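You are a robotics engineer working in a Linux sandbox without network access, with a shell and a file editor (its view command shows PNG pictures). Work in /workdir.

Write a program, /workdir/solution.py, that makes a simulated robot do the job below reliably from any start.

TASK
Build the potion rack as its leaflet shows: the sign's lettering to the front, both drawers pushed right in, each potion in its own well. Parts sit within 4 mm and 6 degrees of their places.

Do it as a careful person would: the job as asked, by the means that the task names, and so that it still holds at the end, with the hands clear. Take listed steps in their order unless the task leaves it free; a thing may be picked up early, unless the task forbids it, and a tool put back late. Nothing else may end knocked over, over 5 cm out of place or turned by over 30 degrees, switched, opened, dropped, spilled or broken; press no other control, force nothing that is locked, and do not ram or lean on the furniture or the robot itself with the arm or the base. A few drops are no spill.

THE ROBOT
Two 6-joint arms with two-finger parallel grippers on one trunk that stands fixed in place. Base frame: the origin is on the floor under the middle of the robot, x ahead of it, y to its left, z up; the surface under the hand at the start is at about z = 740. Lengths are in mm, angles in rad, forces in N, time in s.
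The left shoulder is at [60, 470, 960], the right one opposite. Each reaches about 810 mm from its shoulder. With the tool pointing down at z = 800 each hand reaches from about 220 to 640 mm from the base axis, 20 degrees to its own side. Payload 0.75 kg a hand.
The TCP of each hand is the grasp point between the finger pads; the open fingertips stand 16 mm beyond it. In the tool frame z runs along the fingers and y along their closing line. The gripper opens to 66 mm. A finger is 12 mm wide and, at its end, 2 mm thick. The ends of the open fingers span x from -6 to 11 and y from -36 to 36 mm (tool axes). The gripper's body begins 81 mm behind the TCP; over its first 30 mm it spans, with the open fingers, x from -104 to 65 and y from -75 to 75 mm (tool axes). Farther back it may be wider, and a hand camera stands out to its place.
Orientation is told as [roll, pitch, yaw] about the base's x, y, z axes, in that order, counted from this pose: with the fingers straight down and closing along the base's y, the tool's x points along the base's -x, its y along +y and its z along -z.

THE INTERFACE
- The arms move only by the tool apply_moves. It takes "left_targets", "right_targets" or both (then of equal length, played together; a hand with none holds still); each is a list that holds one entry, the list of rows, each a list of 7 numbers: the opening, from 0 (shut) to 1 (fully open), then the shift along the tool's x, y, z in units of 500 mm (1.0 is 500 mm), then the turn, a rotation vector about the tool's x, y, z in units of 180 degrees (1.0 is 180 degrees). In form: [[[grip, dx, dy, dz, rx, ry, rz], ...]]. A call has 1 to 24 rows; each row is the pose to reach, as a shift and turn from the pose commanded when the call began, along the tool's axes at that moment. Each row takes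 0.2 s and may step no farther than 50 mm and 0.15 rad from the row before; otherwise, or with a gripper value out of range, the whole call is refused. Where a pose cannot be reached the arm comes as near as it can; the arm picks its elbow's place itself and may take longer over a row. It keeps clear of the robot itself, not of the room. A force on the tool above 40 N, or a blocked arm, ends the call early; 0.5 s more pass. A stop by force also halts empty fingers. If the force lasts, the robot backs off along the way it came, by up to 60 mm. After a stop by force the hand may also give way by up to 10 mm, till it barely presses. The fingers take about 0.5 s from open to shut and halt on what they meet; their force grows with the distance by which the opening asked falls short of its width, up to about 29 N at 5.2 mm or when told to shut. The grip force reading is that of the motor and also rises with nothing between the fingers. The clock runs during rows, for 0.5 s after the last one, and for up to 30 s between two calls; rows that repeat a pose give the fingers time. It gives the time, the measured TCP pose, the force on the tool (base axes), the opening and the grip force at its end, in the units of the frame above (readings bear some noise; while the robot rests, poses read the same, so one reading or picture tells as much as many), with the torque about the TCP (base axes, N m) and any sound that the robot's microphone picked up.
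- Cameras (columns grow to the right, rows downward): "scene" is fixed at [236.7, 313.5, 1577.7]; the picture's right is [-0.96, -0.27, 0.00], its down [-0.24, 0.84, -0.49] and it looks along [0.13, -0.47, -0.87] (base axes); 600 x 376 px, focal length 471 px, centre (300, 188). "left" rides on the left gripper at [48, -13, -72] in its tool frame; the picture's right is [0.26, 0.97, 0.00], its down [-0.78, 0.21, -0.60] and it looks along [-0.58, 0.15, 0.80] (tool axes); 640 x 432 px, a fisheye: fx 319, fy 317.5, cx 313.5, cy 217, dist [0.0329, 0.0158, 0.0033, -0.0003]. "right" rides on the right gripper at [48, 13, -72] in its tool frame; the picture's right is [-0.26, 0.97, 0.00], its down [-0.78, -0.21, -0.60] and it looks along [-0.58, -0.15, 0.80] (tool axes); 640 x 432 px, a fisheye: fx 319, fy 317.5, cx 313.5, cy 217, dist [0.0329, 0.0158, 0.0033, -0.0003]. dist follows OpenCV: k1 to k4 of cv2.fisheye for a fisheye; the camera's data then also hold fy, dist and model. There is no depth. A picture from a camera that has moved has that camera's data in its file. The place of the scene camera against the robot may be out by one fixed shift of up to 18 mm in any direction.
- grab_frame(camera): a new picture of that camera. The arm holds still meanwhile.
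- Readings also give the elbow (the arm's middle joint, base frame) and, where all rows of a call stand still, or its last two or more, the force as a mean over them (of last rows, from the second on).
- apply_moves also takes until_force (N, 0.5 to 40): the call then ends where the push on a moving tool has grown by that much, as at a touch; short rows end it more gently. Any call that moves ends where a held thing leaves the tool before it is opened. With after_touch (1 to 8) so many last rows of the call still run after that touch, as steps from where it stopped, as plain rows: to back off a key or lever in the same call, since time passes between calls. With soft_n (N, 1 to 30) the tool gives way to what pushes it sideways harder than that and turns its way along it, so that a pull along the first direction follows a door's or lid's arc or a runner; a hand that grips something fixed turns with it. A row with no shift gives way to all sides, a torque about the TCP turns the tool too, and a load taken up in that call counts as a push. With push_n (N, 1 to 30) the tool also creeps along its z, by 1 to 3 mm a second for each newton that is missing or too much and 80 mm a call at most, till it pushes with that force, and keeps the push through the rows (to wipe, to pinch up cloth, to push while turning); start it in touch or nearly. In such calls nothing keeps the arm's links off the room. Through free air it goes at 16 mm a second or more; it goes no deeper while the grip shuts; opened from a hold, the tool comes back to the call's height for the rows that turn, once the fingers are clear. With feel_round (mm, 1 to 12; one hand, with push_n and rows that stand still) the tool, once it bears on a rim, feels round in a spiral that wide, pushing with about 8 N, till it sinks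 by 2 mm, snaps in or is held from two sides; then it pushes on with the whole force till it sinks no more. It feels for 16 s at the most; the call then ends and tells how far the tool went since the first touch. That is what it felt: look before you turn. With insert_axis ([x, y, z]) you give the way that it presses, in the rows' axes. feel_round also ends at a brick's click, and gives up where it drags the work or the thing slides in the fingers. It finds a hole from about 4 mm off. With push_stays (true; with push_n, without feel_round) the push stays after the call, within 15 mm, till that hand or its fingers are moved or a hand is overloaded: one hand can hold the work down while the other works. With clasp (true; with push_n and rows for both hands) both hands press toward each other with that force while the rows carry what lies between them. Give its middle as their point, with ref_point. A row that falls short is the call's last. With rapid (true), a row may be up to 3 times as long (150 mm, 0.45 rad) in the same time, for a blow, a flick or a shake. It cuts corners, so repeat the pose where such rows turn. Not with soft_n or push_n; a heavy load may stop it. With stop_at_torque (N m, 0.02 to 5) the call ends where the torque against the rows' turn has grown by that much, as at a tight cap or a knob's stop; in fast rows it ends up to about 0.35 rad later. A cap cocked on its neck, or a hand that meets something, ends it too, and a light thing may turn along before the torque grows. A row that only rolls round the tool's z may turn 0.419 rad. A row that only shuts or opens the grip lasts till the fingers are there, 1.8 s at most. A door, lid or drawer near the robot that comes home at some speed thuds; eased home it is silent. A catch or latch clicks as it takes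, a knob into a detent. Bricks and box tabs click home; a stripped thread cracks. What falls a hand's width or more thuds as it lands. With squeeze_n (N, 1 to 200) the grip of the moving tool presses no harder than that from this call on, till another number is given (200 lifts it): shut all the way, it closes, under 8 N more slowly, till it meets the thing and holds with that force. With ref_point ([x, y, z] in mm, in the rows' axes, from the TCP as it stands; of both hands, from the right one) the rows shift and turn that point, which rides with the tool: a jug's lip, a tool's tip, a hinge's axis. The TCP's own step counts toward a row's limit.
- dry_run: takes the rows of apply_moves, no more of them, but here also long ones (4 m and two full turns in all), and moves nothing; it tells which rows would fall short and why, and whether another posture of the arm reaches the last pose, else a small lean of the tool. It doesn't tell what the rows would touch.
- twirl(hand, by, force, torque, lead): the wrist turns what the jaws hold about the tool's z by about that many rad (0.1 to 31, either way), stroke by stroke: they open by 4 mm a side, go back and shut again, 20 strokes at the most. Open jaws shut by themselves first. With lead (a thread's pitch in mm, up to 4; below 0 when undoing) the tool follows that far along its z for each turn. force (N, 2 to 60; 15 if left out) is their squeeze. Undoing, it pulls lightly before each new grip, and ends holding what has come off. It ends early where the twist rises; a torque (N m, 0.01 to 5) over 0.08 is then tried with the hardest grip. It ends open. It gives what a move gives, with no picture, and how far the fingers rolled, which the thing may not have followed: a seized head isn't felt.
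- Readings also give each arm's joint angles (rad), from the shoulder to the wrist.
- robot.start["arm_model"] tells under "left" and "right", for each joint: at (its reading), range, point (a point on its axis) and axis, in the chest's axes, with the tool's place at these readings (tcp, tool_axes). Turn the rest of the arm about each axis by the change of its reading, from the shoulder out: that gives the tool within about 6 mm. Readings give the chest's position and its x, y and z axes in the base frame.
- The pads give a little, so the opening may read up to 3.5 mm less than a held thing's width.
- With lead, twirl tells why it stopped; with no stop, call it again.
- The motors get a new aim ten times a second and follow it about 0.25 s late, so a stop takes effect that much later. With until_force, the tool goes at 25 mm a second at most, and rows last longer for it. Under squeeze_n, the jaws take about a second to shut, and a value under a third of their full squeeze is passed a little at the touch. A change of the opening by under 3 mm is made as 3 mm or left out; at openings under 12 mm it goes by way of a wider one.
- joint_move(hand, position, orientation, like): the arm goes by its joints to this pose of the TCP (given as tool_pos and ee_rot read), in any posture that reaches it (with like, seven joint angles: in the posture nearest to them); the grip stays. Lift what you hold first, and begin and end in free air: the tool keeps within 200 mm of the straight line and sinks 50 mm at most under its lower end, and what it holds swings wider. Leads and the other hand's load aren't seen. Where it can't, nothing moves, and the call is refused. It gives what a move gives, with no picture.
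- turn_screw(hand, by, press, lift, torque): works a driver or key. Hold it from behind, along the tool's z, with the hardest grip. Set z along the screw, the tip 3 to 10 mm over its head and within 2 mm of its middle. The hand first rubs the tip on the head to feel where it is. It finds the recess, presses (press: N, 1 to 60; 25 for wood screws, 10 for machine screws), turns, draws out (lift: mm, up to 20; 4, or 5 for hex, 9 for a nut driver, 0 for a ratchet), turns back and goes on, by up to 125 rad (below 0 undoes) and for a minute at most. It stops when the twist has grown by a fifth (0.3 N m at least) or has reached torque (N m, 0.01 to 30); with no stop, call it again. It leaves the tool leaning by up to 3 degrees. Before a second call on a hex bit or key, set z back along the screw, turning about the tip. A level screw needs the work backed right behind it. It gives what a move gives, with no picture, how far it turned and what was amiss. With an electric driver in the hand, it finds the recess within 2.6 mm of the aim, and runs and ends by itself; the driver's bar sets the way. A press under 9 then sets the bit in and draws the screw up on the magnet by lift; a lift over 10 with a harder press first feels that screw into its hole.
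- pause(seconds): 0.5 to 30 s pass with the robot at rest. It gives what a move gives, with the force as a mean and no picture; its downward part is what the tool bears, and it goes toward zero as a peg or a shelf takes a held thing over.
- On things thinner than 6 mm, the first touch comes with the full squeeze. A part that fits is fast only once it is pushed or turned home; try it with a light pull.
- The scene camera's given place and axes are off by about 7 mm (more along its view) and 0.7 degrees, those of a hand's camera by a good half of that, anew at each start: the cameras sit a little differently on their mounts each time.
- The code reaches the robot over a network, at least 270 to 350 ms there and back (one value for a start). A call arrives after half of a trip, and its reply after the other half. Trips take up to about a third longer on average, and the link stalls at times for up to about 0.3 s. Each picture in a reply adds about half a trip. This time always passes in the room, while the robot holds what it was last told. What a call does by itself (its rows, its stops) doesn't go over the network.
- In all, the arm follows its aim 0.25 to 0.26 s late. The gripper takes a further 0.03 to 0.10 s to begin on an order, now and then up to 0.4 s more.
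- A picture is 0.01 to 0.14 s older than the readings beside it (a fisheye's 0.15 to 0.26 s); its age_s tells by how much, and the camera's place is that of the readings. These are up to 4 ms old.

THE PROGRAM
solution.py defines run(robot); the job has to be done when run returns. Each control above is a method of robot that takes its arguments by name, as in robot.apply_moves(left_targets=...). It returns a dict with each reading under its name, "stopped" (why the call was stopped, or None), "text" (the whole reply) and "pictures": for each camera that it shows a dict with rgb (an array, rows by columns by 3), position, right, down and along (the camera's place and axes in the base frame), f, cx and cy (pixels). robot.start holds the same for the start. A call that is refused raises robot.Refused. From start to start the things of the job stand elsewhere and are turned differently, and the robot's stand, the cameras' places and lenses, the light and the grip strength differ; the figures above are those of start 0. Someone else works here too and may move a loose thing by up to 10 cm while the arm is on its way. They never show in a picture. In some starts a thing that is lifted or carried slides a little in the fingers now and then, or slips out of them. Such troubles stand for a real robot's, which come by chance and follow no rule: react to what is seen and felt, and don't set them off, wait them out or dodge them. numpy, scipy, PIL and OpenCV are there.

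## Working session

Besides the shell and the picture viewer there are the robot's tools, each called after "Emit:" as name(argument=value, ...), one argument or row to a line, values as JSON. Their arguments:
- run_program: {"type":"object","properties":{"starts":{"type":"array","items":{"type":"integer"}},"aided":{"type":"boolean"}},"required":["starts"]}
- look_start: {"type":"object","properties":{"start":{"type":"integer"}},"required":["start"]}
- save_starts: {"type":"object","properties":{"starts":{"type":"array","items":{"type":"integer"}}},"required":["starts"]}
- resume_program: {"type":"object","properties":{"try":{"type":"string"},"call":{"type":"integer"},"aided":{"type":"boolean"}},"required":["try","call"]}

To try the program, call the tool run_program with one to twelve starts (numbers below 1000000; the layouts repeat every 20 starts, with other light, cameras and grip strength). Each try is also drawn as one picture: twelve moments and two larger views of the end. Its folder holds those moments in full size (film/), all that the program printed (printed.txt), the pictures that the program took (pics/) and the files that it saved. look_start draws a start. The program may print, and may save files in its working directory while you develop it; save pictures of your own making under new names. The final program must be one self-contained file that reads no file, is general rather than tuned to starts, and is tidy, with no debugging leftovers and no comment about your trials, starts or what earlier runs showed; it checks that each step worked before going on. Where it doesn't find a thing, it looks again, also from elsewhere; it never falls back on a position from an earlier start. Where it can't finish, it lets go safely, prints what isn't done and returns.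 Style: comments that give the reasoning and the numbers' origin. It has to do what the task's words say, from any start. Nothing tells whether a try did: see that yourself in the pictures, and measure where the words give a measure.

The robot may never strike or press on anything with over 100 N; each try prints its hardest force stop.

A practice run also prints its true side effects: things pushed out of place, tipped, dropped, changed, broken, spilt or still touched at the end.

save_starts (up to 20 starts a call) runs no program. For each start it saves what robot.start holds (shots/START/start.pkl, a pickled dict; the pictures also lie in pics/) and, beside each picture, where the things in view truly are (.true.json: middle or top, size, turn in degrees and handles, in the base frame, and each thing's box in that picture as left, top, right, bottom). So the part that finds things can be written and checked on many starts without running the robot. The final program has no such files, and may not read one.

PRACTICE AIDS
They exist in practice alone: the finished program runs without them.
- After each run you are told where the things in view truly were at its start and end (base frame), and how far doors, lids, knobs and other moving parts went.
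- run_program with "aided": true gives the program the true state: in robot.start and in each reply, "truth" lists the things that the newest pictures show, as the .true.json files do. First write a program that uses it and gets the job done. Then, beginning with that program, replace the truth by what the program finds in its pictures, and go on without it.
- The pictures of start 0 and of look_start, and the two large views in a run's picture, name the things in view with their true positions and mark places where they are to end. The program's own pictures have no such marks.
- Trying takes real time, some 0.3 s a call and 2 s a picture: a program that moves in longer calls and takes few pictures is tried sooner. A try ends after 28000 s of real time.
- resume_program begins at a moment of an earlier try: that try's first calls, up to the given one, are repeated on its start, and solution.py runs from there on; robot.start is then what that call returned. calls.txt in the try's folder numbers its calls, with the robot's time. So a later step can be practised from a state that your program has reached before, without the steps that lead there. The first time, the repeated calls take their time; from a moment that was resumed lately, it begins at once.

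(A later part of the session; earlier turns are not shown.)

```bash
cd /workdir && cat src/c_vision.py src/d_arm.py
```

```text
from b_shapes import *

# ----------------------------------------------------------------------------
# Fitting the shapes to pictures
# ----------------------------------------------------------------------------


def spread(mm, degrees, frame=np.eye(4)):
    """The covariance of a twist from its standard deviations along and about the axes of a frame."""
    effect = twist_map(frame) * np.concatenate([np.ones(3) * mm, np.ones(3) * degrees * DEG])
    return effect @ effect.T


class Body:
    """A frame that rides on its parent (or stands in the base frame), perhaps with a shape.

    doubt is the covariance of its pose, as a twist in its own axes; None holds it fixed.
    """

    def __init__(self, name, local, shape=None, parent=None, doubt=None):
        self.name, self.local, self.shape, self.parent, self.doubt = name, local, shape, parent, doubt

    @property
    def pose(self):
        return self.local if self.parent is None else self.parent.pose @ self.local

    def put(self, where, parent, doubt):
        self.local = where if parent is None else inv(parent.pose) @ where
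        self.parent, self.doubt = parent, doubt

    def chain(self):
        return [self] + ([] if self.parent is None else self.parent.chain())


def camera_pose(picture):
    return pose(picture["position"], squared_up(np.column_stack([picture[axis] for axis in ("right", "down", "along")])))


def tones(rgb):
    """Log brightness and two log colour ratios: light and colour cast only shift them."""
    red, green, blue = np.moveaxis(np.log(np.asarray(rgb, np.float32) + 10), -1, 0)
    return np.stack([(red + green + blue) / 3, red - green, green - blue], -1)


GAMMA = 1.5  # with this exponent, tabs and their slots measure the same from both sides
TONES = tones(list(COLOURS.values()))  # material, (facing up, upright), tone
TONE_SPREAD = np.array([[0.22, 0.07, 0.10], [0.38, 0.13, 0.20]])  # upright faces take on the colours round them
TONE_SLACK = np.array([2.2 if "potion" in name else 1.5 if name in ("slot", "hole", "well", "purple") else 1.0
                       for name in COLOURS])


def expected_tones(materials, upward):
    share = np.clip(upward, 0, 1)[:, None]
    mean = TONES[materials, 0] * share + TONES[materials, 1] * (1 - share)
    return mean, (TONE_SPREAD[0] * share + TONE_SPREAD[1] * (1 - share)) * TONE_SLACK[materials, None]


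def likeness(tone, mean, deviation):
    """1 for the expected colour, falling off slowly enough to forgive shadows and gloss."""
    return 1 / (1 + (((tone - mean) / deviation) ** 2).sum(-1) / 9) ** 2


class View:
    """One picture with its lens and the body of its camera (x right, y down, z along)."""

    def __init__(self, picture, camera, cast=(0, 0, 0)):
        self.camera, self.cast, self.foreground = camera, np.array(cast, float), []
        # The lens blurs light, not grey values: edges are only unbiased with the gamma undone.
        self.light = cv2.GaussianBlur(np.asarray(picture["rgb"], np.float32) ** GAMMA, (0, 0), 0.6)
        self.rgb = self.light ** (1 / GAMMA)
        self.focal = np.array([picture["f"], picture.get("fy", picture["f"])])
        self.centre = np.array([picture["cx"], picture["cy"]])
        self.bend = np.array([1, *picture["dist"]]) if picture.get("model") == "fisheye" else None
        self.size = np.array(self.rgb.shape[1::-1])

    def freeze(self, foreground, doubt):
        """Keeps the camera, and the bodies that hid part of the picture, where they were when it was taken."""
        self.camera = Body(self.camera.name, self.camera.pose, doubt=doubt)
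        self.foreground = [Body(body.name, inv(self.camera.pose) @ body.pose, body.shape, self.camera) for body in foreground]
        return self

    def _radius(self, angle):
        if self.bend is None:
            return np.tan(np.minimum(angle, 1.5))
        return angle * np.polyval(self.bend[::-1], angle ** 2)

    def project(self, points):
        """Pixels of points that are given in the camera's frame."""
        off_axis = np.hypot(points[..., 0], points[..., 1]) + 1e-9
        scale = self._radius(np.arctan2(off_axis, points[..., 2])) / off_axis
        return points[..., :2] * scale[..., None] * self.focal + self.centre

    def pixels(self, points):
        return self.project(apply(inv(self.camera.pose), points))

    def rays(self, pixels):
        """Unit rays through pixels, in the base frame."""
        flat = (pixels - self.centre) / self.focal
        radius = np.linalg.norm(flat, axis=-1, keepdims=True) + 1e-9
        angles = np.linspace(0, 1.45, 600)
        angle = np.interp(radius, self._radius(angles), angles)
        return np.concatenate([flat / radius * np.sin(angle), np.cos(angle)], -1) @ self.camera.pose[:3, :3].T

    def shows(self, pixels, border=4):
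        """The fisheye's corners are black beyond 1.13 focal lengths from the centre."""
        inside = ((pixels > border) & (pixels < self.size - 1 - border)).all(-1)
        return inside & (np.linalg.norm((pixels - self.centre) / self.focal, axis=-1) < 1.11)

    def sample(self, pixels):
        grid = np.asarray(pixels, np.float32).reshape(-1, pixels.shape[-2], 2)
        colours = cv2.remap(self.light, grid, None, cv2.INTER_LINEAR, borderMode=cv2.BORDER_REPLICATE)
        return colours.reshape(*pixels.shape[:-1], 3)

    def render(self, bodies, pixels):
        """What the model shows at pixels: depth, body, material, upward part of the normal, roughness."""
        rays, eye = self.rays(pixels), self.camera.pose[:3, 3]
        depth, upward = np.full(len(rays), np.inf), np.zeros(len(rays))
        owner, material, rough = np.full(len(rays), -1), np.full(len(rays), -1), np.zeros(len(rays), bool)
        for index, body in enumerate([*bodies, *self.foreground]):
            where, shape = body.pose, body.shape
            to_middle = apply(where, shape.middle) - eye
            slack = to_middle @ to_middle - shape.radius ** 2
            near = np.flatnonzero(rays @ to_middle > (np.sqrt(slack) if slack > 0 else -np.inf))
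            if len(near):
                reach, solid, normal = shape.cast(apply(inv(where), eye), rays[near] @ where[:3, :3])
                nearer = reach < depth[near]
                near, solid = near[nearer], solid[nearer]
                depth[near], owner[near], upward[near] = reach[nearer], index, normal[nearer] @ where[2, :3]
                material[near], rough[near] = shape.materials[solid], shape.is_rough[solid]
        return depth, owner, material, upward, rough


class Edges:
    """The model's edge points that a view should show, and the colours expected on their two sides."""

    BESIDE = 2.0  # px: far enough from an edge to be clear of its blur

    def __init__(self, view, bodies, measured):
        self.view, self.bodies = view, bodies
        eye = view.camera.pose[:3, 3]
        found = []
        for index, body in enumerate(bodies):
            if body in measured:
                shape, where = body.shape, body.pose
                to_eye = apply(inv(where), eye) - shape.points
                first, second = ((normal * to_eye).sum(1) > 0 for normal in shape.normals)
                crease = (shape.normals[0] * shape.normals[1]).sum(1) < 0.6
                keep = np.flatnonzero((first != second) | (first & crease))
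                found.append(np.column_stack([np.full(len(keep), index), keep, apply(where, shape.points[keep]),
                                              shape.tangents[keep] @ where[:3, :3].T]))
        found = np.vstack(found)
        pixels = view.pixels(found[:, 2:5])
        along = view.pixels(found[:, 2:5] + 0.1 * found[:, 5:]) - pixels
        # Points closer together than a pixel, or off the picture, tell nothing.
        keep = view.shows(pixels) & (np.linalg.norm(along, axis=1) > 0.03)
        found, pixels, along = found[keep], pixels[keep], unit(along[keep])
        across = along[:, ::-1] * (1, -1)

        offsets = np.array([-self.BESIDE - 0.6, -0.25, 0.25, self.BESIDE + 0.6])
        beside = pixels + offsets[:, None, None] * across
        depth, _, material, upward, rough = (a.reshape(4, -1) for a in view.render(bodies, beside.reshape(-1, 2)))
        mean, deviation = (a.reshape(4, -1, 3) for a in expected_tones(material.ravel(), upward.ravel()))
        known = material >= 0
        mean[~known] = 0
        # An edge counts where it is in plain sight, has some contrast, and no second edge runs close by.
        step = np.linalg.norm((mean[2] - mean[1]) / TONE_SPREAD[0], axis=1)
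        other = np.linalg.norm((mean[[0, 3]] - mean[[1, 2]]) / TONE_SPREAD[0], axis=2).max(0)
        distance = np.linalg.norm(found[:, 2:5] - eye, axis=1)
        keep = (depth[1:3].max(0) > distance - 1.5) & ~rough.any(0) & (step > 1) & (other < 0.5 * step)
        keep &= np.abs(depth[1:3] - distance).min(0) < 6
        self.owner, self.index = found[keep, 0].astype(int), found[keep, 1].astype(int)
        self.pixels, self.along, self.across = pixels[keep], along[keep], across[keep]
        self.mean, self.deviation, self.known = mean[::3, keep], deviation[::3, keep], known[::3, keep]
        self.material, self.upward, self.contrast = material[::3, keep], upward[::3, keep], step[keep]
        # The shapes are good to about 0.25 mm, which is more than a pixel for what is near the lens.
        self.slack = np.hypot(1, 0.25 * view.focal[0] / distance[keep])

    def points(self):
        points = np.zeros((len(self.owner), 3))
        for index in np.unique(self.owner):
            body, mine = self.bodies[index], self.owner == index
            points[mine] = apply(body.pose, body.shape.points[self.index[mine]])
        return points

    def offsets(self):
        """How far across the edge each point has moved since it was first projected, in px."""
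        return ((self.view.pixels(self.points()) - self.pixels) * self.across).sum(1)

    def jacobian(self, unknowns):
        """The offsets' change with the twists of the unknown bodies."""
        points, view = self.points(), self.view
        gradient = ((view.pixels(points + 0.01 * np.eye(3)[:, None]) - view.pixels(points)) * self.across).sum(2).T * 100
        result = np.zeros((len(points), 6 * len(unknowns)))
        for column, unknown in enumerate(unknowns):
            carries = np.array([unknown in body.chain() for body in self.bodies])[self.owner]
            sign = carries[:, None] - float(unknown in view.camera.chain())
            where = unknown.pose
            twist = np.hstack([gradient @ where[:3, :3], np.cross(points - where[:3, 3], gradient) @ where[:3, :3]])
            result[:, 6 * column:6 * column + 6] = sign * twist
        return result

    def search(self, reach):
        """Scores every half pixel within reach of each point as the place of its edge."""
        pad = int(2 * self.BESIDE)
        steps = np.arange(-2 * reach - pad, 2 * reach + pad + 1) / 2
        line = self.pixels[:, None] + steps[:, None] * self.across[:, None]
        colours = sum(self.view.sample(line + k * self.along[:, None]) for k in (-1.2, 0, 1.2)) / 3
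        tone = tones(colours ** (1 / GAMMA)) - self.view.cast
        sides = tone[:, :-2 * pad], tone[:, 2 * pad:]
        score = 1.0
        for own, other in (0, 1), (1, 0):
            # Against an unknown background, any colour will do but the thing's own.
            fits = likeness(sides[own], self.mean[own][:, None], self.deviation[own][:, None])
            differs = 1 - 0.8 * likeness(sides[own], sides[other], 2 * TONE_SPREAD[0])
            score = score * np.where(self.known[own][:, None], fits, differs)
        seen, wanted = (sides[1] - sides[0]) / TONE_SPREAD[0], (self.mean[1] - self.mean[0]) / TONE_SPREAD[0]
        agree = np.clip((unit(seen) * unit(wanted)[:, None]).sum(2), 0, 1)
        strength = (seen ** 2).sum(2)
        score = np.sqrt(score) * np.where(self.known.all(0)[:, None], agree, 1) * strength / (strength + 0.5)

        # The edge itself is where the colour changes fastest.
        change = colours[:, pad + 2:2 - pad] - colours[:, pad - 2:-pad - 2]
        slope = np.linalg.norm(change, axis=2)
        before, here, after = slope[:, :-2], slope[:, 1:-1], slope[:, 2:]
        peak = (here > before) & (here >= after) & self.view.shows(line[:, pad + 1:-pad - 1])
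        self.places = steps[pad + 1:-pad - 1] + 0.25 * (after - before) / np.maximum(2 * here - before - after, 1e-6)
        self.scores = np.where(peak, score[:, 1:-1], 0)
        self.sides = [side[:, 1:-1] for side in sides]

    def match(self, offsets, blur):
        """The best candidate near each offset: its place, its weight and its index."""
        blur = np.maximum(blur, 0.75 * self.slack)[:, None]
        weight = self.scores * np.exp(-0.5 * np.minimum(((self.places - offsets[:, None]) / blur) ** 2, 50))
        best = weight.argmax(1)
        rows = np.arange(len(best))
        return self.places[rows, best], weight[rows, best] / (weight[rows, best] + 0.15), best

    def worth(self, blur):
        """A table of what it is worth to move each point by each half-pixel step."""
        kernel = np.exp(-0.5 * (np.arange(-int(6 * blur), int(6 * blur) + 1) / (2 * blur)) ** 2)
        return np.log1p(np.minimum(cv2.filter2D(self.scores, -1, kernel[None], borderType=cv2.BORDER_CONSTANT), 1) / 0.3)

    def balance(self):
        """Learns the picture's brightness and colour cast from the faces beside well-matched edges."""
        _, weight, best = self.match(self.offsets(), 1.0)
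        seen = np.stack([side[np.arange(len(best)), best] for side in self.sides])
        use = self.known & (self.upward > 0.7) & (weight > 0.4) & (TONE_SLACK[self.material] == 1)
        use &= self.material != MATERIAL["black"]
        if use.sum() > 30:
            self.view.cast += np.median((seen - self.mean)[use], axis=0)


class Fit:
    """Moves the doubtful bodies until the model's edges lie on those of the pictures."""

    NOISE = 1.0  # px; neighbouring points err alike, so this is several times one point's scatter

    def __init__(self, views, bodies, measured):
        self.views, self.bodies, self.measured = views, bodies, measured
        chains = [link for body in [*measured, *(view.camera for view in views)] for link in body.chain()]
        self.unknowns = [body for body in dict.fromkeys(chains) if body.doubt is not None]
        self.priors = [body.local.copy() for body in self.unknowns]
        size = 6 * len(self.unknowns)
        self.prior_doubt = np.zeros((size, size))
        for k, body in enumerate(self.unknowns):
            self.prior_doubt[6 * k:6 * k + 6, 6 * k:6 * k + 6] = body.doubt + spread(1e-3, 1e-3)
        self.prior_weight = np.linalg.inv(self.prior_doubt)
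        self.doubt = self.prior_doubt

    def run(self, balance=False):
        reach = self._look(self.prior_doubt)
        if reach > 5:
            self._explore(self.prior_doubt, reach)
            self._look(reach=max(6, reach // 3))
            self._explore(self.prior_doubt / 9, max(6, reach // 3))
        self._settle(3.0, 2.0, 1.5, 1.0)
        for edges in self.edges * balance:
            edges.balance()
        self._look(reach=5)
        self._settle(1.5, 1.0, 0.8, 0.7)
        self.results = [body.local.copy() for body in self.unknowns]
        self.matched = [edges.match(edges.offsets(), 0.8)[1] > 0.45 for edges in self.edges]
        return self

    def restore(self, poses):
        """Puts the bodies back to self.priors or to self.results."""
        for body, local in zip(self.unknowns, poses):
            body.local = local.copy()

    def _departure(self):
        return np.concatenate([to_twist(inv(prior) @ body.local) for body, prior in zip(self.unknowns, self.priors)])

    def _move(self, step):
        for k, body in enumerate(self.unknowns):
            body.local = body.local @ from_twist(step[6 * k:6 * k + 6])

    def _look(self, doubt=None, reach=None):
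        self.edges = [Edges(view, self.bodies, self.measured) for view in self.views]
        self.edges = [edges for edges in self.edges if len(edges.owner)]
        if reach is None:
            jacobians = [edges.jacobian(self.unknowns) for edges in self.edges]
            wander = np.concatenate([np.sqrt(((j @ doubt) * j).sum(1)) for j in jacobians] + [[1.0]])
            reach = int(np.clip(3 * np.percentile(wander, 90), 5, 60))
        for edges in self.edges:
            edges.search(reach)
        return reach

    def _explore(self, doubt, reach):
        """Cross-entropy search, which does not get caught on the nearest edge as the fine fit would."""
        if not self.edges:
            return
        jacobian = np.vstack([edges.jacobian(self.unknowns) for edges in self.edges])
        rows = np.unique(np.linspace(0, len(jacobian) - 1, 500).astype(int))
        jacobian, departure = jacobian[rows], self._departure()
        mean = np.zeros(len(doubt))
        for blur in np.geomspace(max(reach / 8, 1.5), 1.2, 4):
            table = np.vstack([edges.worth(blur) for edges in self.edges])[rows]
            table[:, [0, -1]] = 0
            for _ in range(3):
                steps = mean + RANDOM.standard_normal((700, len(mean))) @ np.linalg.cholesky(doubt).T
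                columns = np.clip(2 * steps @ jacobian.T + table.shape[1] / 2, 0, table.shape[1] - 1).astype(int)
                total = departure + steps
                value = table[np.arange(len(rows)), columns].sum(1) - ((total @ self.prior_weight) * total).sum(1)
                best = steps[np.argsort(-value)[:50]]
                doubt = 0.75 * (best - mean).T @ (best - mean) / len(best) + 0.2 * doubt
                mean = best.mean(0)
        self._move(mean)

    def _settle(self, *blurs):
        for blur in blurs:
            normal, pull = self.prior_weight.copy(), -self.prior_weight @ self._departure()
            for edges in self.edges:
                offsets, jacobian = edges.offsets(), edges.jacobian(self.unknowns)
                places, weight, _ = edges.match(offsets, blur)
                weighted = jacobian.T * weight / (self.NOISE * edges.slack) ** 2
                normal += weighted @ jacobian
                pull += weighted @ (places - offsets)
            self.doubt = np.linalg.inv(normal)
            self._move(self.doubt @ pull)

    def support(self, *bodies):
        """How many of these bodies' edge points should show, and the share that was found. Faint ones count less."""
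        expected = found = 0.0
        for edges, matched in zip(self.edges, self.matched):
            mine = np.isin(edges.owner, [self.bodies.index(body) for body in bodies if body in self.bodies])
            weight = mine * np.minimum(edges.contrast / 4, 1) ** 2
            expected += weight.sum()
            found += weight @ matched
        return round(expected), found / max(expected, 1)

    def doubt_of(self, body):
        k = 6 * self.unknowns.index(body)
        return self.doubt[k:k + 6, k:k + 6]

    def misses(self, body, share, count=10):
        """A part in place has two thirds of its edge points or more, less in shadow; chance gives a quarter."""
        expected, found = self.support(body)
        return expected >= count and found < share
from c_vision import *

# ----------------------------------------------------------------------------
# One arm: where its hand truly is, and how to bring it somewhere
# ----------------------------------------------------------------------------

OPENING = 66.0
FINGER_SHAPES = {side: Shape(*finger_solids(side=side), spacing=1.5) for side in (-1, 1)}


class Mishap(Exception):
    """A step didn't go as planned. The job then takes stock and tries again."""


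class Stuck(Exception):
    """The job can't be finished."""


class PoseError:
    """A Kalman filter for the difference between the hand's true pose and the one read from the motors.

    Its state: the joints' offsets (6), their give under the arm's weight (6), a shift of the shoulder (3)
    and a twist of the hand (6) that holds only near the posture of the last look.
    """

    PRIOR = np.concatenate([np.array([1.2, 1.5, 1.5, 3, 3, 3, 0, 2, 2, 3, 3, 3]) * DEG, [6, 6, 4],
                            [2, 2, 2], [0.5 * DEG] * 3]) ** 2
    NEAR = 0.5  # rad: over such a change of posture the local twist is forgotten

    def __init__(self, kinematics):
        self.kinematics = kinematics
        self.state, self.doubt, self.last = np.zeros(21), np.diag(self.PRIOR), np.zeros(6)

    def _levers(self, q):
        """The hand's lever about each joint against gravity, in arm lengths."""
        points, axes, tool = self.kinematics.frames(q)
        return (np.cross(apply(tool, (-15, 0, -110)) - points, -EZ) * axes).sum(1) / (600, 600, 400, 200, 200, 200)

    def _kept(self, q):
        return np.concatenate([np.ones(15), np.full(6, np.exp(-0.5 * ((q - self.last) ** 2).sum() / self.NEAR ** 2))])

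    def true_pose(self, q):
        state = self.state * self._kept(q)
        return (shift(*state[12:15]) @ self.kinematics.tool(q + state[:6] + state[6:12] * self._levers(q))
                @ from_twist(state[15:]))

    def joints_for(self, tool):
        """The joint readings at which the hand truly has this pose."""
        q = self.last
        for _ in range(4):
            state = self.state * self._kept(q)
            q = (self.kinematics.joints(shift(*-state[12:15]) @ tool @ inv(from_twist(state[15:])))
                 - state[:6] - state[6:12] * self._levers(q))
        return q

    def _spread(self, q):
        kept, jacobian = self._kept(q), self.kinematics.jacobian(q + self.state[:6])
        doubt = self.doubt * np.outer(kept, kept) + np.diag(self.PRIOR * (1 - kept ** 2))
        doubt[15:, 15:] += spread(0.5, 0.12)  # the readings' noise
        shoulder = np.vstack([self.kinematics.tool(q)[:3, :3].T, np.zeros((3, 3))])
        return doubt, np.hstack([jacobian, jacobian * self._levers(q), shoulder, np.eye(6)])

    def unsettle(self, q):
        """Allows for the joints' backlash, about a degree each, which a push on the hand can take up."""
        effect = self.kinematics.jacobian(q) * DEG
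        self.state, self.doubt, self.last = self.state * self._kept(q), self._spread(q)[0], q
        self.doubt[15:, 15:] += effect @ effect.T

    def unanchor(self, anchor):
        """Allows for the anchor's own error. To the arm, that is a turn of its waist and a shift of its shoulder."""
        effect = np.zeros((21, 3))
        effect[12:15] = np.column_stack([EX, EY, np.cross(EZ, self.kinematics.shoulder - anchor)])
        effect[0, 2] = self.kinematics.hand_sign
        self.doubt = self.doubt + effect @ np.diag([25, 25, 5 * DEG]) ** 2 @ effect.T

    def doubt_at(self, q):
        doubt, effect = self._spread(q)
        return effect @ doubt @ effect.T

    def learn(self, q, tool, tool_doubt):
        """Takes in the outcome of a fit that began from true_pose(q) and doubt_at(q)."""
        doubt, effect = self._spread(q)
        before = effect @ doubt @ effect.T
        gain = doubt @ effect.T @ np.linalg.inv(before)
        self.state, self.last = self.state * self._kept(q), q
        for _ in range(3):
            self.state = self.state + gain @ to_twist(inv(self.true_pose(q)) @ tool)
        self.doubt = doubt - gain @ (before - tool_doubt) @ gain.T


class Arm:
    # Measured in free air, for each joint, in rad: the command leads the reading by LEAD_UP while the angle
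    # grows and by LEAD_DOWN while it shrinks. The shoulder's large figure is the arm's weight at 480 mm.
    LEAD_UP = np.array([3, -3.5, 4, 4, 6, 3.5]) / 1000
    LEAD_DOWN = np.array([-3, -40, -14, -3, -6, -4]) / 1000
    STIFFNESS = np.array([120, 165, 180, 70, 120, 20]) * 1000.0  # N mm / rad, from pressing on the board

    def __init__(self, robot, name):
        self.robot, self.name = robot, name
        self.kinematics = Kinematics(robot.start["arm_model"][name], robot.start["chest position"])
        self.error = PoseError(self.kinematics)
        self.hand = Body(name + " hand", np.eye(4), Shape([], palm_solids(self.kinematics.hand_sign)))
        self.fingers = [Body(name + " finger", np.eye(4), FINGER_SHAPES[side], self.hand) for side in (-1, 1)]
        self.note(robot.start)
        self.camera = Body(name + " camera", inv(self.read) @ camera_pose(robot.start["pictures"][name]), None, self.hand)
        self.opening, self.held, self.grasp = OPENING, None, None
        self.heading, self.trim = np.zeros(6), np.zeros((2, 6))
        self.aim, self.aim_is_exact = self.read, False

    @property
    def bodies(self):
        return [self.hand, *self.fingers]

    def note(self, reply):
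        axes = Rotation.from_euler("xyz", reply[self.name + "_ee_rot"]).as_matrix() @ FINGERS_DOWN
        self.read = pose(reply[self.name + "_tool_pos"], axes)
        self.q = self.kinematics.joints(self.read)
        self.width, self.force = reply[self.name + "_width"], np.array(reply[self.name + "_wrist_force"])
        self.hand.local = self.error.true_pose(self.q)
        self.set_fingers(self.width)

    def set_fingers(self, width):
        for side, finger in zip((-1, 1), self.fingers):
            finger.local = shift(y=side * width / 2)

    def _lead(self, q):
        """What the command must be ahead of the reading to get the joints through their friction."""
        lever = np.linalg.norm((self.kinematics.tool(q)[:3, 3] - self.kinematics.shoulder)[:2])
        down = self.LEAD_DOWN * (1, 0.25 + 0.75 * lever / 480, 1, 1, 1, 1) + self.trim[0]
        return down + (self.LEAD_UP + self.trim[1] - down) * (self.heading + 1) / 2

    def _send(self, aims):
        """Plays the aims as rows, 24 to a call."""
        while aims:
            rows = [[self.opening / OPENING, *(to_twist(inv(self.aim) @ aim) / (500, 500, 500, np.pi, np.pi, np.pi)).tolist()]
                    for aim in aims[:24]]
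            reply = self.robot.apply_moves(**{self.name + "_targets": [rows]})
            self.note(reply)
            if reply["stopped"] or "out of reach" in reply["text"]:
                self.aim, self.aim_is_exact = self.read, False
                raise Mishap(f"the {self.name} arm stopped short: {reply['stopped'] or 'out of reach'}")
            self.aim, aims = aims[:24][-1], aims[24:]

    def resync(self):
        """Rows count from the commanded pose, which isn't told; a joint move on the spot sets it. Needs free air."""
        if not self.aim_is_exact:
            aim = self.kinematics.tool(self.q + self._lead(self.q))
            angles = Rotation.from_matrix(aim[:3, :3] @ FINGERS_DOWN).as_euler("xyz")
            try:
                self.note(self.robot.joint_move(hand=self.name, position=aim[:3, 3].tolist(), orientation=angles.tolist(),
                                                like=np.insert(self.q, 2, 0).tolist()))
                self.aim, self.aim_is_exact = aim, True
            except self.robot.Refused:
                pass  # the leads' trim makes up for it until the next chance

    def play(self, postures, force=None, rest=1):
        """Goes through the postures, one to a row. With force (N, base frame) it leans on what is in its way."""
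        aims, previous = [], self.q
        for q in postures:
            if force is None:
                self.heading = np.clip(self.heading + (q - previous) / 0.002, -1, 1)
            previous, lead = q, self._lead(q)
            if force is not None:
                lead = lead + self.kinematics.jacobian(q)[:3].T @ (force @ self.kinematics.tool(q)[:3, :3]) / self.STIFFNESS
            aim, last = self.kinematics.tool(q + lead), (aims or [self.aim])[-1]
            steps = int(max(np.divide(apart(last, aim), (45, 8)))) + 1  # a row may step 50 mm and 8.6 degrees
            aims += [between(last, aim, (k + 1) / steps) for k in range(steps)]
        self._send(aims + aims[-1:] * rest)

    def line(self, target, step=20.0):
        """Postures along the straight line to a true pose, step mm (or a third as many degrees) apart."""
        steps = int(max(np.divide(apart(self.hand.pose, target), (step, step / 3)))) + 1
        return [self.error.joints_for(between(self.hand.pose, target, (k + 1) / steps)) for k in range(steps)]

    def move(self, target, step=20.0):
        """A straight move through free air; what it misses by trims the leads."""
        postures = self.line(target, step)
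        self.play(postures)
        miss = np.clip(postures[-1] - self.q, -0.015, 0.015)
        self.trim = np.clip(self.trim + miss * (0.35 + 0.2 * np.outer((-1, 1), self.heading)), -0.025, 0.025)

    def settle(self, target, mm=1.0, degrees=0.6, tries=5):
        for _ in range(tries):
            if max(np.divide(apart(self.hand.pose, target), (mm, degrees))) < 1:
                break
            self.move(target)

    def give(self, direction):
        """How far the fingertips yield to a push along a direction, in mm/N."""
        levers = self.kinematics.jacobian(self.q)[:3].T @ (direction @ self.read[:3, :3])
        return (levers ** 2 / self.STIFFNESS).sum()

    def grip(self, opening):
        self.opening = opening
        self._send([self.aim] * 3)
```

```bash
cd /workdir && cat src/e_bench.py src/f_plan.py
```

```text
from d_arm import *

# ----------------------------------------------------------------------------
# What stands on the bench, and looking at it
# ----------------------------------------------------------------------------

SHAPES = {"side": Shape(side_solids()), "divider": Shape(divider_solids()), "tread": Shape(tread_solids()),
          "sign": Shape(sign_solids()), "drawer": Shape(drawer_solids()), "plinth": Shape(plinth_solids()),
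          "board": Shape(*board_solids()), "surroundings": Shape([], surroundings_solids()),
          "ground": Shape([], ground_solids()), "stand": Shape([], stand_solids()), "unexplored": Shape([], unexplored_solids()),
          **{name: Shape(potion_solids(name), spacing=2.5) for name in COLOURS if "potion" in name}}
BOARD_LEVEL = 749.0  # the task gives the bench as 740 high; the board and the mat under it add 9 mm
# In the order of the search: what is found no longer misleads it, so the most striking parts come first.
KIT = ("red potion", "yellow potion", "green potion", "blue potion", "drawer", "drawer", "side", "side", "divider",
       "sign", "tread", "tread")


class Part(Body):
    """A part of the kit. drift is how far it may stray between two looks, as a covariance."""

    def __init__(self, name):
        super().__init__(name, np.eye(4), SHAPES[name])
        self.kind = name.split()[-1]
        self.drift = self.place = self.origin = None
        self.seen = self.doubtful = False
        self.failures = collections.Counter()  # by arm and grasp

    def lay(self, where, mm, degrees):
        """It lies on something level, so its height and tilt are known best."""
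        level = inv(where) @ shift(*apply(where, self.shape.middle))
        self.put(where, None, spread((mm, mm, mm / 3), (degrees / 3, degrees / 3, degrees), level))
        self.drift = spread((0.25, 0.25, 0.05), (0.1, 0.1, 0.25), level)

    def relabel(self, twin):
        """Takes as its frame another one in which it looks the same."""
        self.local = self.local @ twin
        effect = twist_map(inv(twin))
        self.doubt, self.drift = effect @ self.doubt @ effect.T, effect @ self.drift @ effect.T

    def keep_to_place(self):
        """A part that has been built in can only be within its play; that makes it a landmark, too."""
        home, play = self.place.plinth.pose @ self.place.local, self.place.play
        stray = np.clip(to_twist(inv(home) @ self.pose), -play, play)
        self.put(home @ from_twist(stray), None, np.diag(play / 2.5) ** 2)

    def attach(self, hand, tool, pinch):
        """Between flat pads it can slide and turn, but hardly tilt."""
        self.local, self.parent = inv(tool), hand
        self.doubt = spread((2, 0.5, 2), (1.5, 3, 1.5), tool @ shift(*pinch))
        self.drift = spread((1, 0.2, 1), (0.6, 2, 0.6), tool @ shift(*pinch))


class Bench:
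    def __init__(self, robot):
        self.robot = robot
        self.arms = [Arm(robot, "left"), Arm(robot, "right")]
        self.casts = {}
        # The plinth is the anchor: all other poses, the hands' too, are measured against it.
        # Until it has been seen, it only marks the middle of the arms' reach.
        self.plinth = Body("plinth", shift(480, 0, BOARD_LEVEL), SHAPES["plinth"])
        self.board = Body("board", np.eye(4), SHAPES["board"], self.plinth)
        self.surroundings = Body("surroundings", np.eye(4), SHAPES["surroundings"], self.plinth)
        self.unexplored = Body("unexplored", np.eye(4), SHAPES["unexplored"], self.plinth)
        self.parts, self.missing = [], [Part(name) for name in KIT]

    def other(self, arm):
        return self.arms[1 - self.arms.index(arm)]

    def obstacles(self, but=None):
        """A missing part may still be where it was last seen."""
        unsure = {self.unexplored if part.drift is None else part for part in self.missing}
        return [body for body in [*self.things, *unsure, self.surroundings, self.stand] if body is not but]

    @property
    def stand(self):
        left, right = (arm.kinematics.shoulder + arm.error.state[12:15] for arm in self.arms)
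        return Body("stand", pose((left + right) / 2, rot(EZ * (right - left)[0] / (left - right)[1])), SHAPES["stand"])

    @property
    def things(self):
        return [self.board, self.plinth, *self.parts]

    @property
    def landmarks(self):
        return [self.board, self.plinth, *(part for part in self.parts if part.place)]

    @property
    def bodies(self):
        return self.things + [body for arm in self.arms for body in arm.bodies]

    def calibrate_camera(self, arm, picture):
        """The fingers' outlines tell how the camera sits on its mount. A crease can pass for one, hence the tries."""
        arm.camera.doubt, tries = spread((2.8, 2.8, 5.5), 0.3), []
        for _ in range(8):
            fit = Fit([View(picture, arm.camera)], arm.fingers, arm.fingers).run()
            tries.append((fit.support(*arm.fingers)[1], arm.camera.local))
            fit.restore(fit.priors)
        arm.camera.local, arm.camera.doubt = max(tries, key=lambda one: one[0])[1], None

    def picture(self, arm):
        return self.robot.grab_frame(camera=arm.name)["pictures"][arm.name]

    def view(self, arm, picture=None):
        return View(picture or self.picture(arm), arm.camera, self.casts.get(arm, np.zeros(3)))

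    def fit(self, arm, view):
        """Fits the hand, the board (loose by 1 mm against the plinth) and all parts to a picture of that hand."""
        self.board.local, self.board.doubt = np.eye(4), spread((0.7, 0.7, 0), (0, 0, 0.3))
        arm.hand.local, arm.hand.doubt = arm.error.true_pose(arm.q), arm.error.doubt_at(arm.q)
        fit = Fit([view], self.bodies, self.things).run(balance=True)
        arm.hand.doubt = None
        return fit

    def keep(self, arm, fit):
        arm.error.learn(arm.q, arm.hand.local, fit.doubt_of(arm.hand))
        self.casts[arm] = fit.views[0].cast
        for part in self.parts:
            part.doubt = fit.doubt_of(part) + part.drift
            if part.place:
                part.keep_to_place()

    def look(self, arm, part=None, picture=None):
        """Takes a picture, learns from it, and marks the loose parts that should show in it and don't.

        The given part is the one that matters now; it is also sought a little way from where it was.
        """
        view = self.view(arm, picture)
        fit = self.fit(arm, view)
        count, share = fit.support(*self.landmarks)
        if count >= 15 and share < 0.7:
            fit.restore(fit.priors)
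            arm.error.unsettle(arm.q)
            fit = max(fit, self.fit(arm, view), key=lambda one: one.support(*self.landmarks)[1])
            fit.restore(fit.results)
        if part and fit.misses(part, 0.6):
            fit = self._seek_near(arm, view, fit, part)
        self.keep(arm, fit)
        for other in self.parts:
            if other is part:
                part.doubtful, part.seen = fit.misses(part, 0.45), fit.support(part)[0] >= 10
            elif not other.place and other.parent is None and fit.misses(other, 0.3, 25):
                other.doubtful = True
        to_camera = twist_map(inv(arm.camera.local))
        return view.freeze(arm.fingers, to_camera @ fit.doubt_of(arm.hand) @ to_camera.T + spread(0.7, 0.1))

    def _seek_near(self, arm, view, fit, part):
        """Tries poses up to a centimetre off. Gives the fit anew if one is clearly better."""
        doubt, tries = part.doubt, []
        part.doubt = 16 * part.drift + spread(3, 3, shift(*part.shape.middle))
        for stray in np.zeros(6), *RANDOM.multivariate_normal(np.zeros(6), part.doubt, 4):
            part.local = fit.priors[fit.unknowns.index(part)] @ from_twist(stray)
            count, share = Fit([view], self.bodies, [part]).run().support(part)
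            tries.append((share * (count >= 10), part.local))
        share, part.local = max(tries, key=lambda one: one[0])
        found, part.doubt = part.local, doubt
        fit.restore(fit.results)
        if share < max(fit.support(part)[1] + 0.15, 0.6):
            return fit
        part.local, part.doubt = found, 4 * part.drift + spread(1, 1)
        return self.fit(arm, view)

    def lose(self, part):
        self.parts.remove(part)
        self.missing.append(part)
        part.doubtful = False
from e_bench import *

# ----------------------------------------------------------------------------
# Grasps, clearances and paths
# ----------------------------------------------------------------------------

PINCH = np.array([4.4, 0, 11])  # the middle of the patch with which the fingertips hold, in the tool's frame
FAR = 25.0  # gaps beyond this aren't worked out


def gap(shape, where, other, other_where):
    """The distance between two shapes; below 0 where they overlap."""
    relative, least = inv(other_where) @ where, FAR
    if np.linalg.norm(apply(relative, shape.middle) - other.middle) < shape.radius + other.radius + FAR:
        for a, b, a_in_b in (shape, other, relative), (other, shape, inv(relative)):
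            points = apply(a_in_b, a.wires)
            points = points[((points > b.low - FAR) & (points < b.high + FAR)).all(1)]
            least = min(least, b.gaps(points).min(initial=FAR))
    return least


@functools.lru_cache(None)
def hand_shape(hand_sign, opening):
    fingers = [moved(shift(y=side * opening / 2), solid) for side in (-1, 1) for solid in sum(finger_solids(side=side), [])]
    return Shape([], fingers + palm_solids(hand_sign))


class Grasp:
    """The tool's pose in a part's frame. flaw rates it for carrying, seating_flaw for fitting the part in."""

    def __init__(self, tool, width, flaw, seating_flaw):
        self.tool, self.width, self.flaw, self.seating_flaw = tool, width, flaw, seating_flaw
        self.pinch = apply(tool, PINCH)
        self.wide, self.loose = int(min(width + 18, OPENING)), int(min(width + 10, OPENING))

    def fits(self, width):
        """The pads give, so the opening reads up to 3.5 mm less than the part's width."""
        return max(self.width - 4, 0.6) < width < self.width + 2.5


# Where each kind of part can be pinched: the point, the closing line, the width, and the two flaws.
# Only one of the places that a part's symmetry makes alike is listed.
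NEVER = np.inf
PINCHES = {
    "side": [((x, 0, z), EY, 8, flaw, seating) for x, z, flaw, seating in (
        (-42, 36, 0.6, 0.3), (-22, 38, 0.3, 0), (0, 55, 0, 0.5), (2, 78, 0, 1.5), (22, 50, 0, 0.3), (22, 76, 0, 1),
        (44, 40, 0.3, 0.6), (44, 70, 0.2, 1.5), (44, 105, 0.2, 6), (44, 138, 0.3, NEVER))]
    + [((44, 0, z), EX, 24, 2, NEVER) for z in (112, 135)],
    "divider": [((x, 0, z), EY, 8, 0, seating) for x, z, seating in ((0, 36, 0.3), (-12, 36, 0), (-24, 34, 0.2))]
    + [((0, 0, 31), EZ, 35, 3, NEVER), ((0, 0, 24), EZ, 49, 2, NEVER)],
    "tread": [((0, y, 8), EX, 42, y / 100, y / 25) for y in (0, 10, 20, 35)]
    + [((0, 66, 8), EX, 42, 0.8, NEVER), ((0, 76, 7), EZ, 14, 1, NEVER), ((-12, 0, 7), EZ, 14, 1, 3)],
    "sign": [((0, y, z), EX, 6, abs(y) / 80, abs(y) / 60) for y, z in ((0, 27), (-24, 26), (24, 26), (-48, 25), (48, 25), (-72, 22), (72, 22))]
    + [((0, y, 18), EZ, 36, 2, NEVER) for y in (-50, 0, 50)],
    "drawer": [((-19, 0, 21), EY, 56.4, 0.2, 0), ((6, 0, 21), EY, 56.4, 0, 3)]
    + [((-27.5, y, 27), EX, 5, 0.5, 0.5) for y in (-15, 15)] + [((6, y, 23), EY, 3, 1, NEVER) for y in (-26.7, 26.7)],
    "potion": [((0, 0, 21), EY, 22, 0, 0), ((0, 0, 44), EY, 9.4, 1, 2)],
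}
SYMMETRIES = {"divider": 2, "tread": 2, "potion": 24}  # turns about z that leave a part the same


@functools.lru_cache(None)
def grasps_of(name):
    """All ways of coming at the pinches, every 15 degrees, in which the hand clears the part itself."""
    found = []
    for point, across, width, flaw, seating_flaw in PINCHES[name.split()[-1]]:
        for angle, sign in itertools.product(np.arange(0, 360, 7.5 if name == 'tread' else 15), (1, -1)):
            along = rot(across * angle * DEG) @ np.roll(across, 1)
            tool = pose(point, np.column_stack([np.cross(sign * across, along), sign * across, along])) @ shift(*-PINCH)
            grasp = Grasp(tool, width, flaw, seating_flaw)
            room = min(gap(hand_shape(0, grasp.wide), tool @ shift(z=-back), SHAPES[name], np.eye(4)) for back in (0, 20, 45))
            if room > 4 and gap(hand_shape(0, int(width + 3)), tool, SHAPES[name], np.eye(4)) > 0.3:
                found.append(grasp)
    return found


def symmetries_of(name):
    count = SYMMETRIES.get(name.split()[-1], 1)
    return [turn(EZ, 360 * k / count) for k in range(count)]


def posture_flaw(arm, tools):
    """Rates the postures for a stack of tool poses; infinite where the arm can't work in them."""
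    tools = shift(*-arm.error.state[12:15]) @ tools
    q = arm.kinematics.joints(tools) - arm.error.state[:6]
    stretch, wrist = arm.kinematics.stretch(tools), q[..., 4] / DEG
    margin = np.minimum(q - arm.kinematics.limits[:, 0], arm.kinematics.limits[:, 1] - q).min(-1)
    # The arm is straight at 606 mm. A straight wrist is singular, and a folded one nears the forearm.
    flaw = (np.maximum(stretch - 555, 0) / 25) ** 2 + (np.maximum(45 - wrist, 0) / 12) ** 2
    flaw = flaw + (np.maximum(wrist - 92, 0) / 12) ** 2 + 0.1 * q[..., 3] ** 2 + 0.03 * q[..., 5] ** 2
    return np.where((stretch < 598) & (wrist > 22) & (wrist < 112) & (margin > 0.12), flaw, np.inf)


def crowding(arm, opening, tools, obstacles):
    """Rates how near the hand comes to the obstacles in these poses; infinite where it might touch."""
    shape, flaw = hand_shape(arm.kinematics.hand_sign, opening), 0.0
    for body in obstacles:
        where = body.pose
        least = min(gap(shape, tool, body.shape, where) for tool in tools)
        if least < (2 if body.name in ("board", "plinth") else 3.5):
            return np.inf
        flaw += (max(12 - least, 0) / 5) ** 2 * (0.3 if body.name in ("board", "plinth") else 1)
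    return flaw


def forearm_points(arm, q):
    points = arm.kinematics.frames(q + arm.error.state[:6])[0] + arm.error.state[12:15]
    return np.linspace(points[2], points[3], 8)


def room_at(bench, arm, q):
    """The least gap between the arm, with what it holds, and all else."""
    tool, other = arm.error.true_pose(q), bench.other(arm)
    moving = [(hand_shape(arm.kinematics.hand_sign, int(max(arm.opening, arm.width))), tool)]
    if arm.held:
        moving.append((arm.held.shape, tool @ arm.held.local))
    obstacles = bench.obstacles(arm.held) + other.bodies
    least = min(gap(*mover, body.shape, body.pose) for mover in moving for body in obstacles)
    # A forearm is taken as 40 mm in radius.
    own, others = forearm_points(arm, q), forearm_points(other, other.q)
    least = min([least, np.linalg.norm(own[:, None] - others, axis=2).min() - 80]
                + [shape.gaps(apply(inv(where), others)).min() - 40 for shape, where in moving]
                + [body.shape.gaps(apply(inv(body.pose), own)).min() - 40 for body in obstacles])
    return least


def raised(arm, q, height):
    """The posture so much higher, drawn in toward the shoulder as far as the reach asks for."""
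    tool = shift(z=height) @ arm.kinematics.tool(q)
    inward = unit((arm.kinematics.shoulder - apply(tool, (0, 0, -HAND))) * (1, 1, 0))
    for _ in range(30):
        if arm.kinematics.stretch(tool) > 590:
            tool = shift(*8 * inward) @ tool
    return arm.kinematics.joints(tool)


def plan_path(bench, arm, goal):
    """Postures, one to a row, that lead to the goal posture: straight if there is room, else over the top."""
    def spaced(*corners):
        path = []
        for a, b in zip(corners, corners[1:]):
            steps = int(np.abs((b - a) / (0.05, 0.05, 0.07, 0.1, 0.1, 0.12)).max()) + 1
            path.extend(np.linspace(a, b, steps + 1)[1:])
        return path

    def has_room(path, wanted):
        # Near its two ends, a path needn't have more room than the ends have.
        for k in random.permutation(len(path)):
            needed = min(wanted, ends[0] - 1 + 2 * k, ends[1] - 1 + 2 * (len(path) - 1 - k))
            if path[k][4] < 0.25 or room_at(bench, arm, path[k]) < needed:
                return False
        return True

    random, start = np.random.default_rng(0), arm.q
    ends = room_at(bench, arm, start), room_at(bench, arm, goal)
    heights = sorted(itertools.product((0, 50, 110, 180), repeat=2), key=sum)
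    for wanted, strays in (20, 0), (20, 1), (12, 0), (12, 3), (6, 3):
        for (first, last), _ in itertools.product(heights, range(max(strays, 1))):
            corners = [start] + [raised(arm, start, first)] * (first > 0) + [raised(arm, goal, last)] * (last > 0) + [goal]
            if strays:
                k = 1 + (first > 0)
                corners.insert(k, (corners[k - 1] + corners[k]) / 2 + random.normal((0, -0.3, 0, 0, 0, 0), (0.25, 0.2, 0.25, 0.4, 0.3, 0.7)))
            limits = arm.kinematics.limits
            if all(((q > limits[:, 0]) & (q < limits[:, 1])).all() for q in corners[1:]) and has_room(spaced(*corners), wanted):
                return spaced(*corners)
    return None
```

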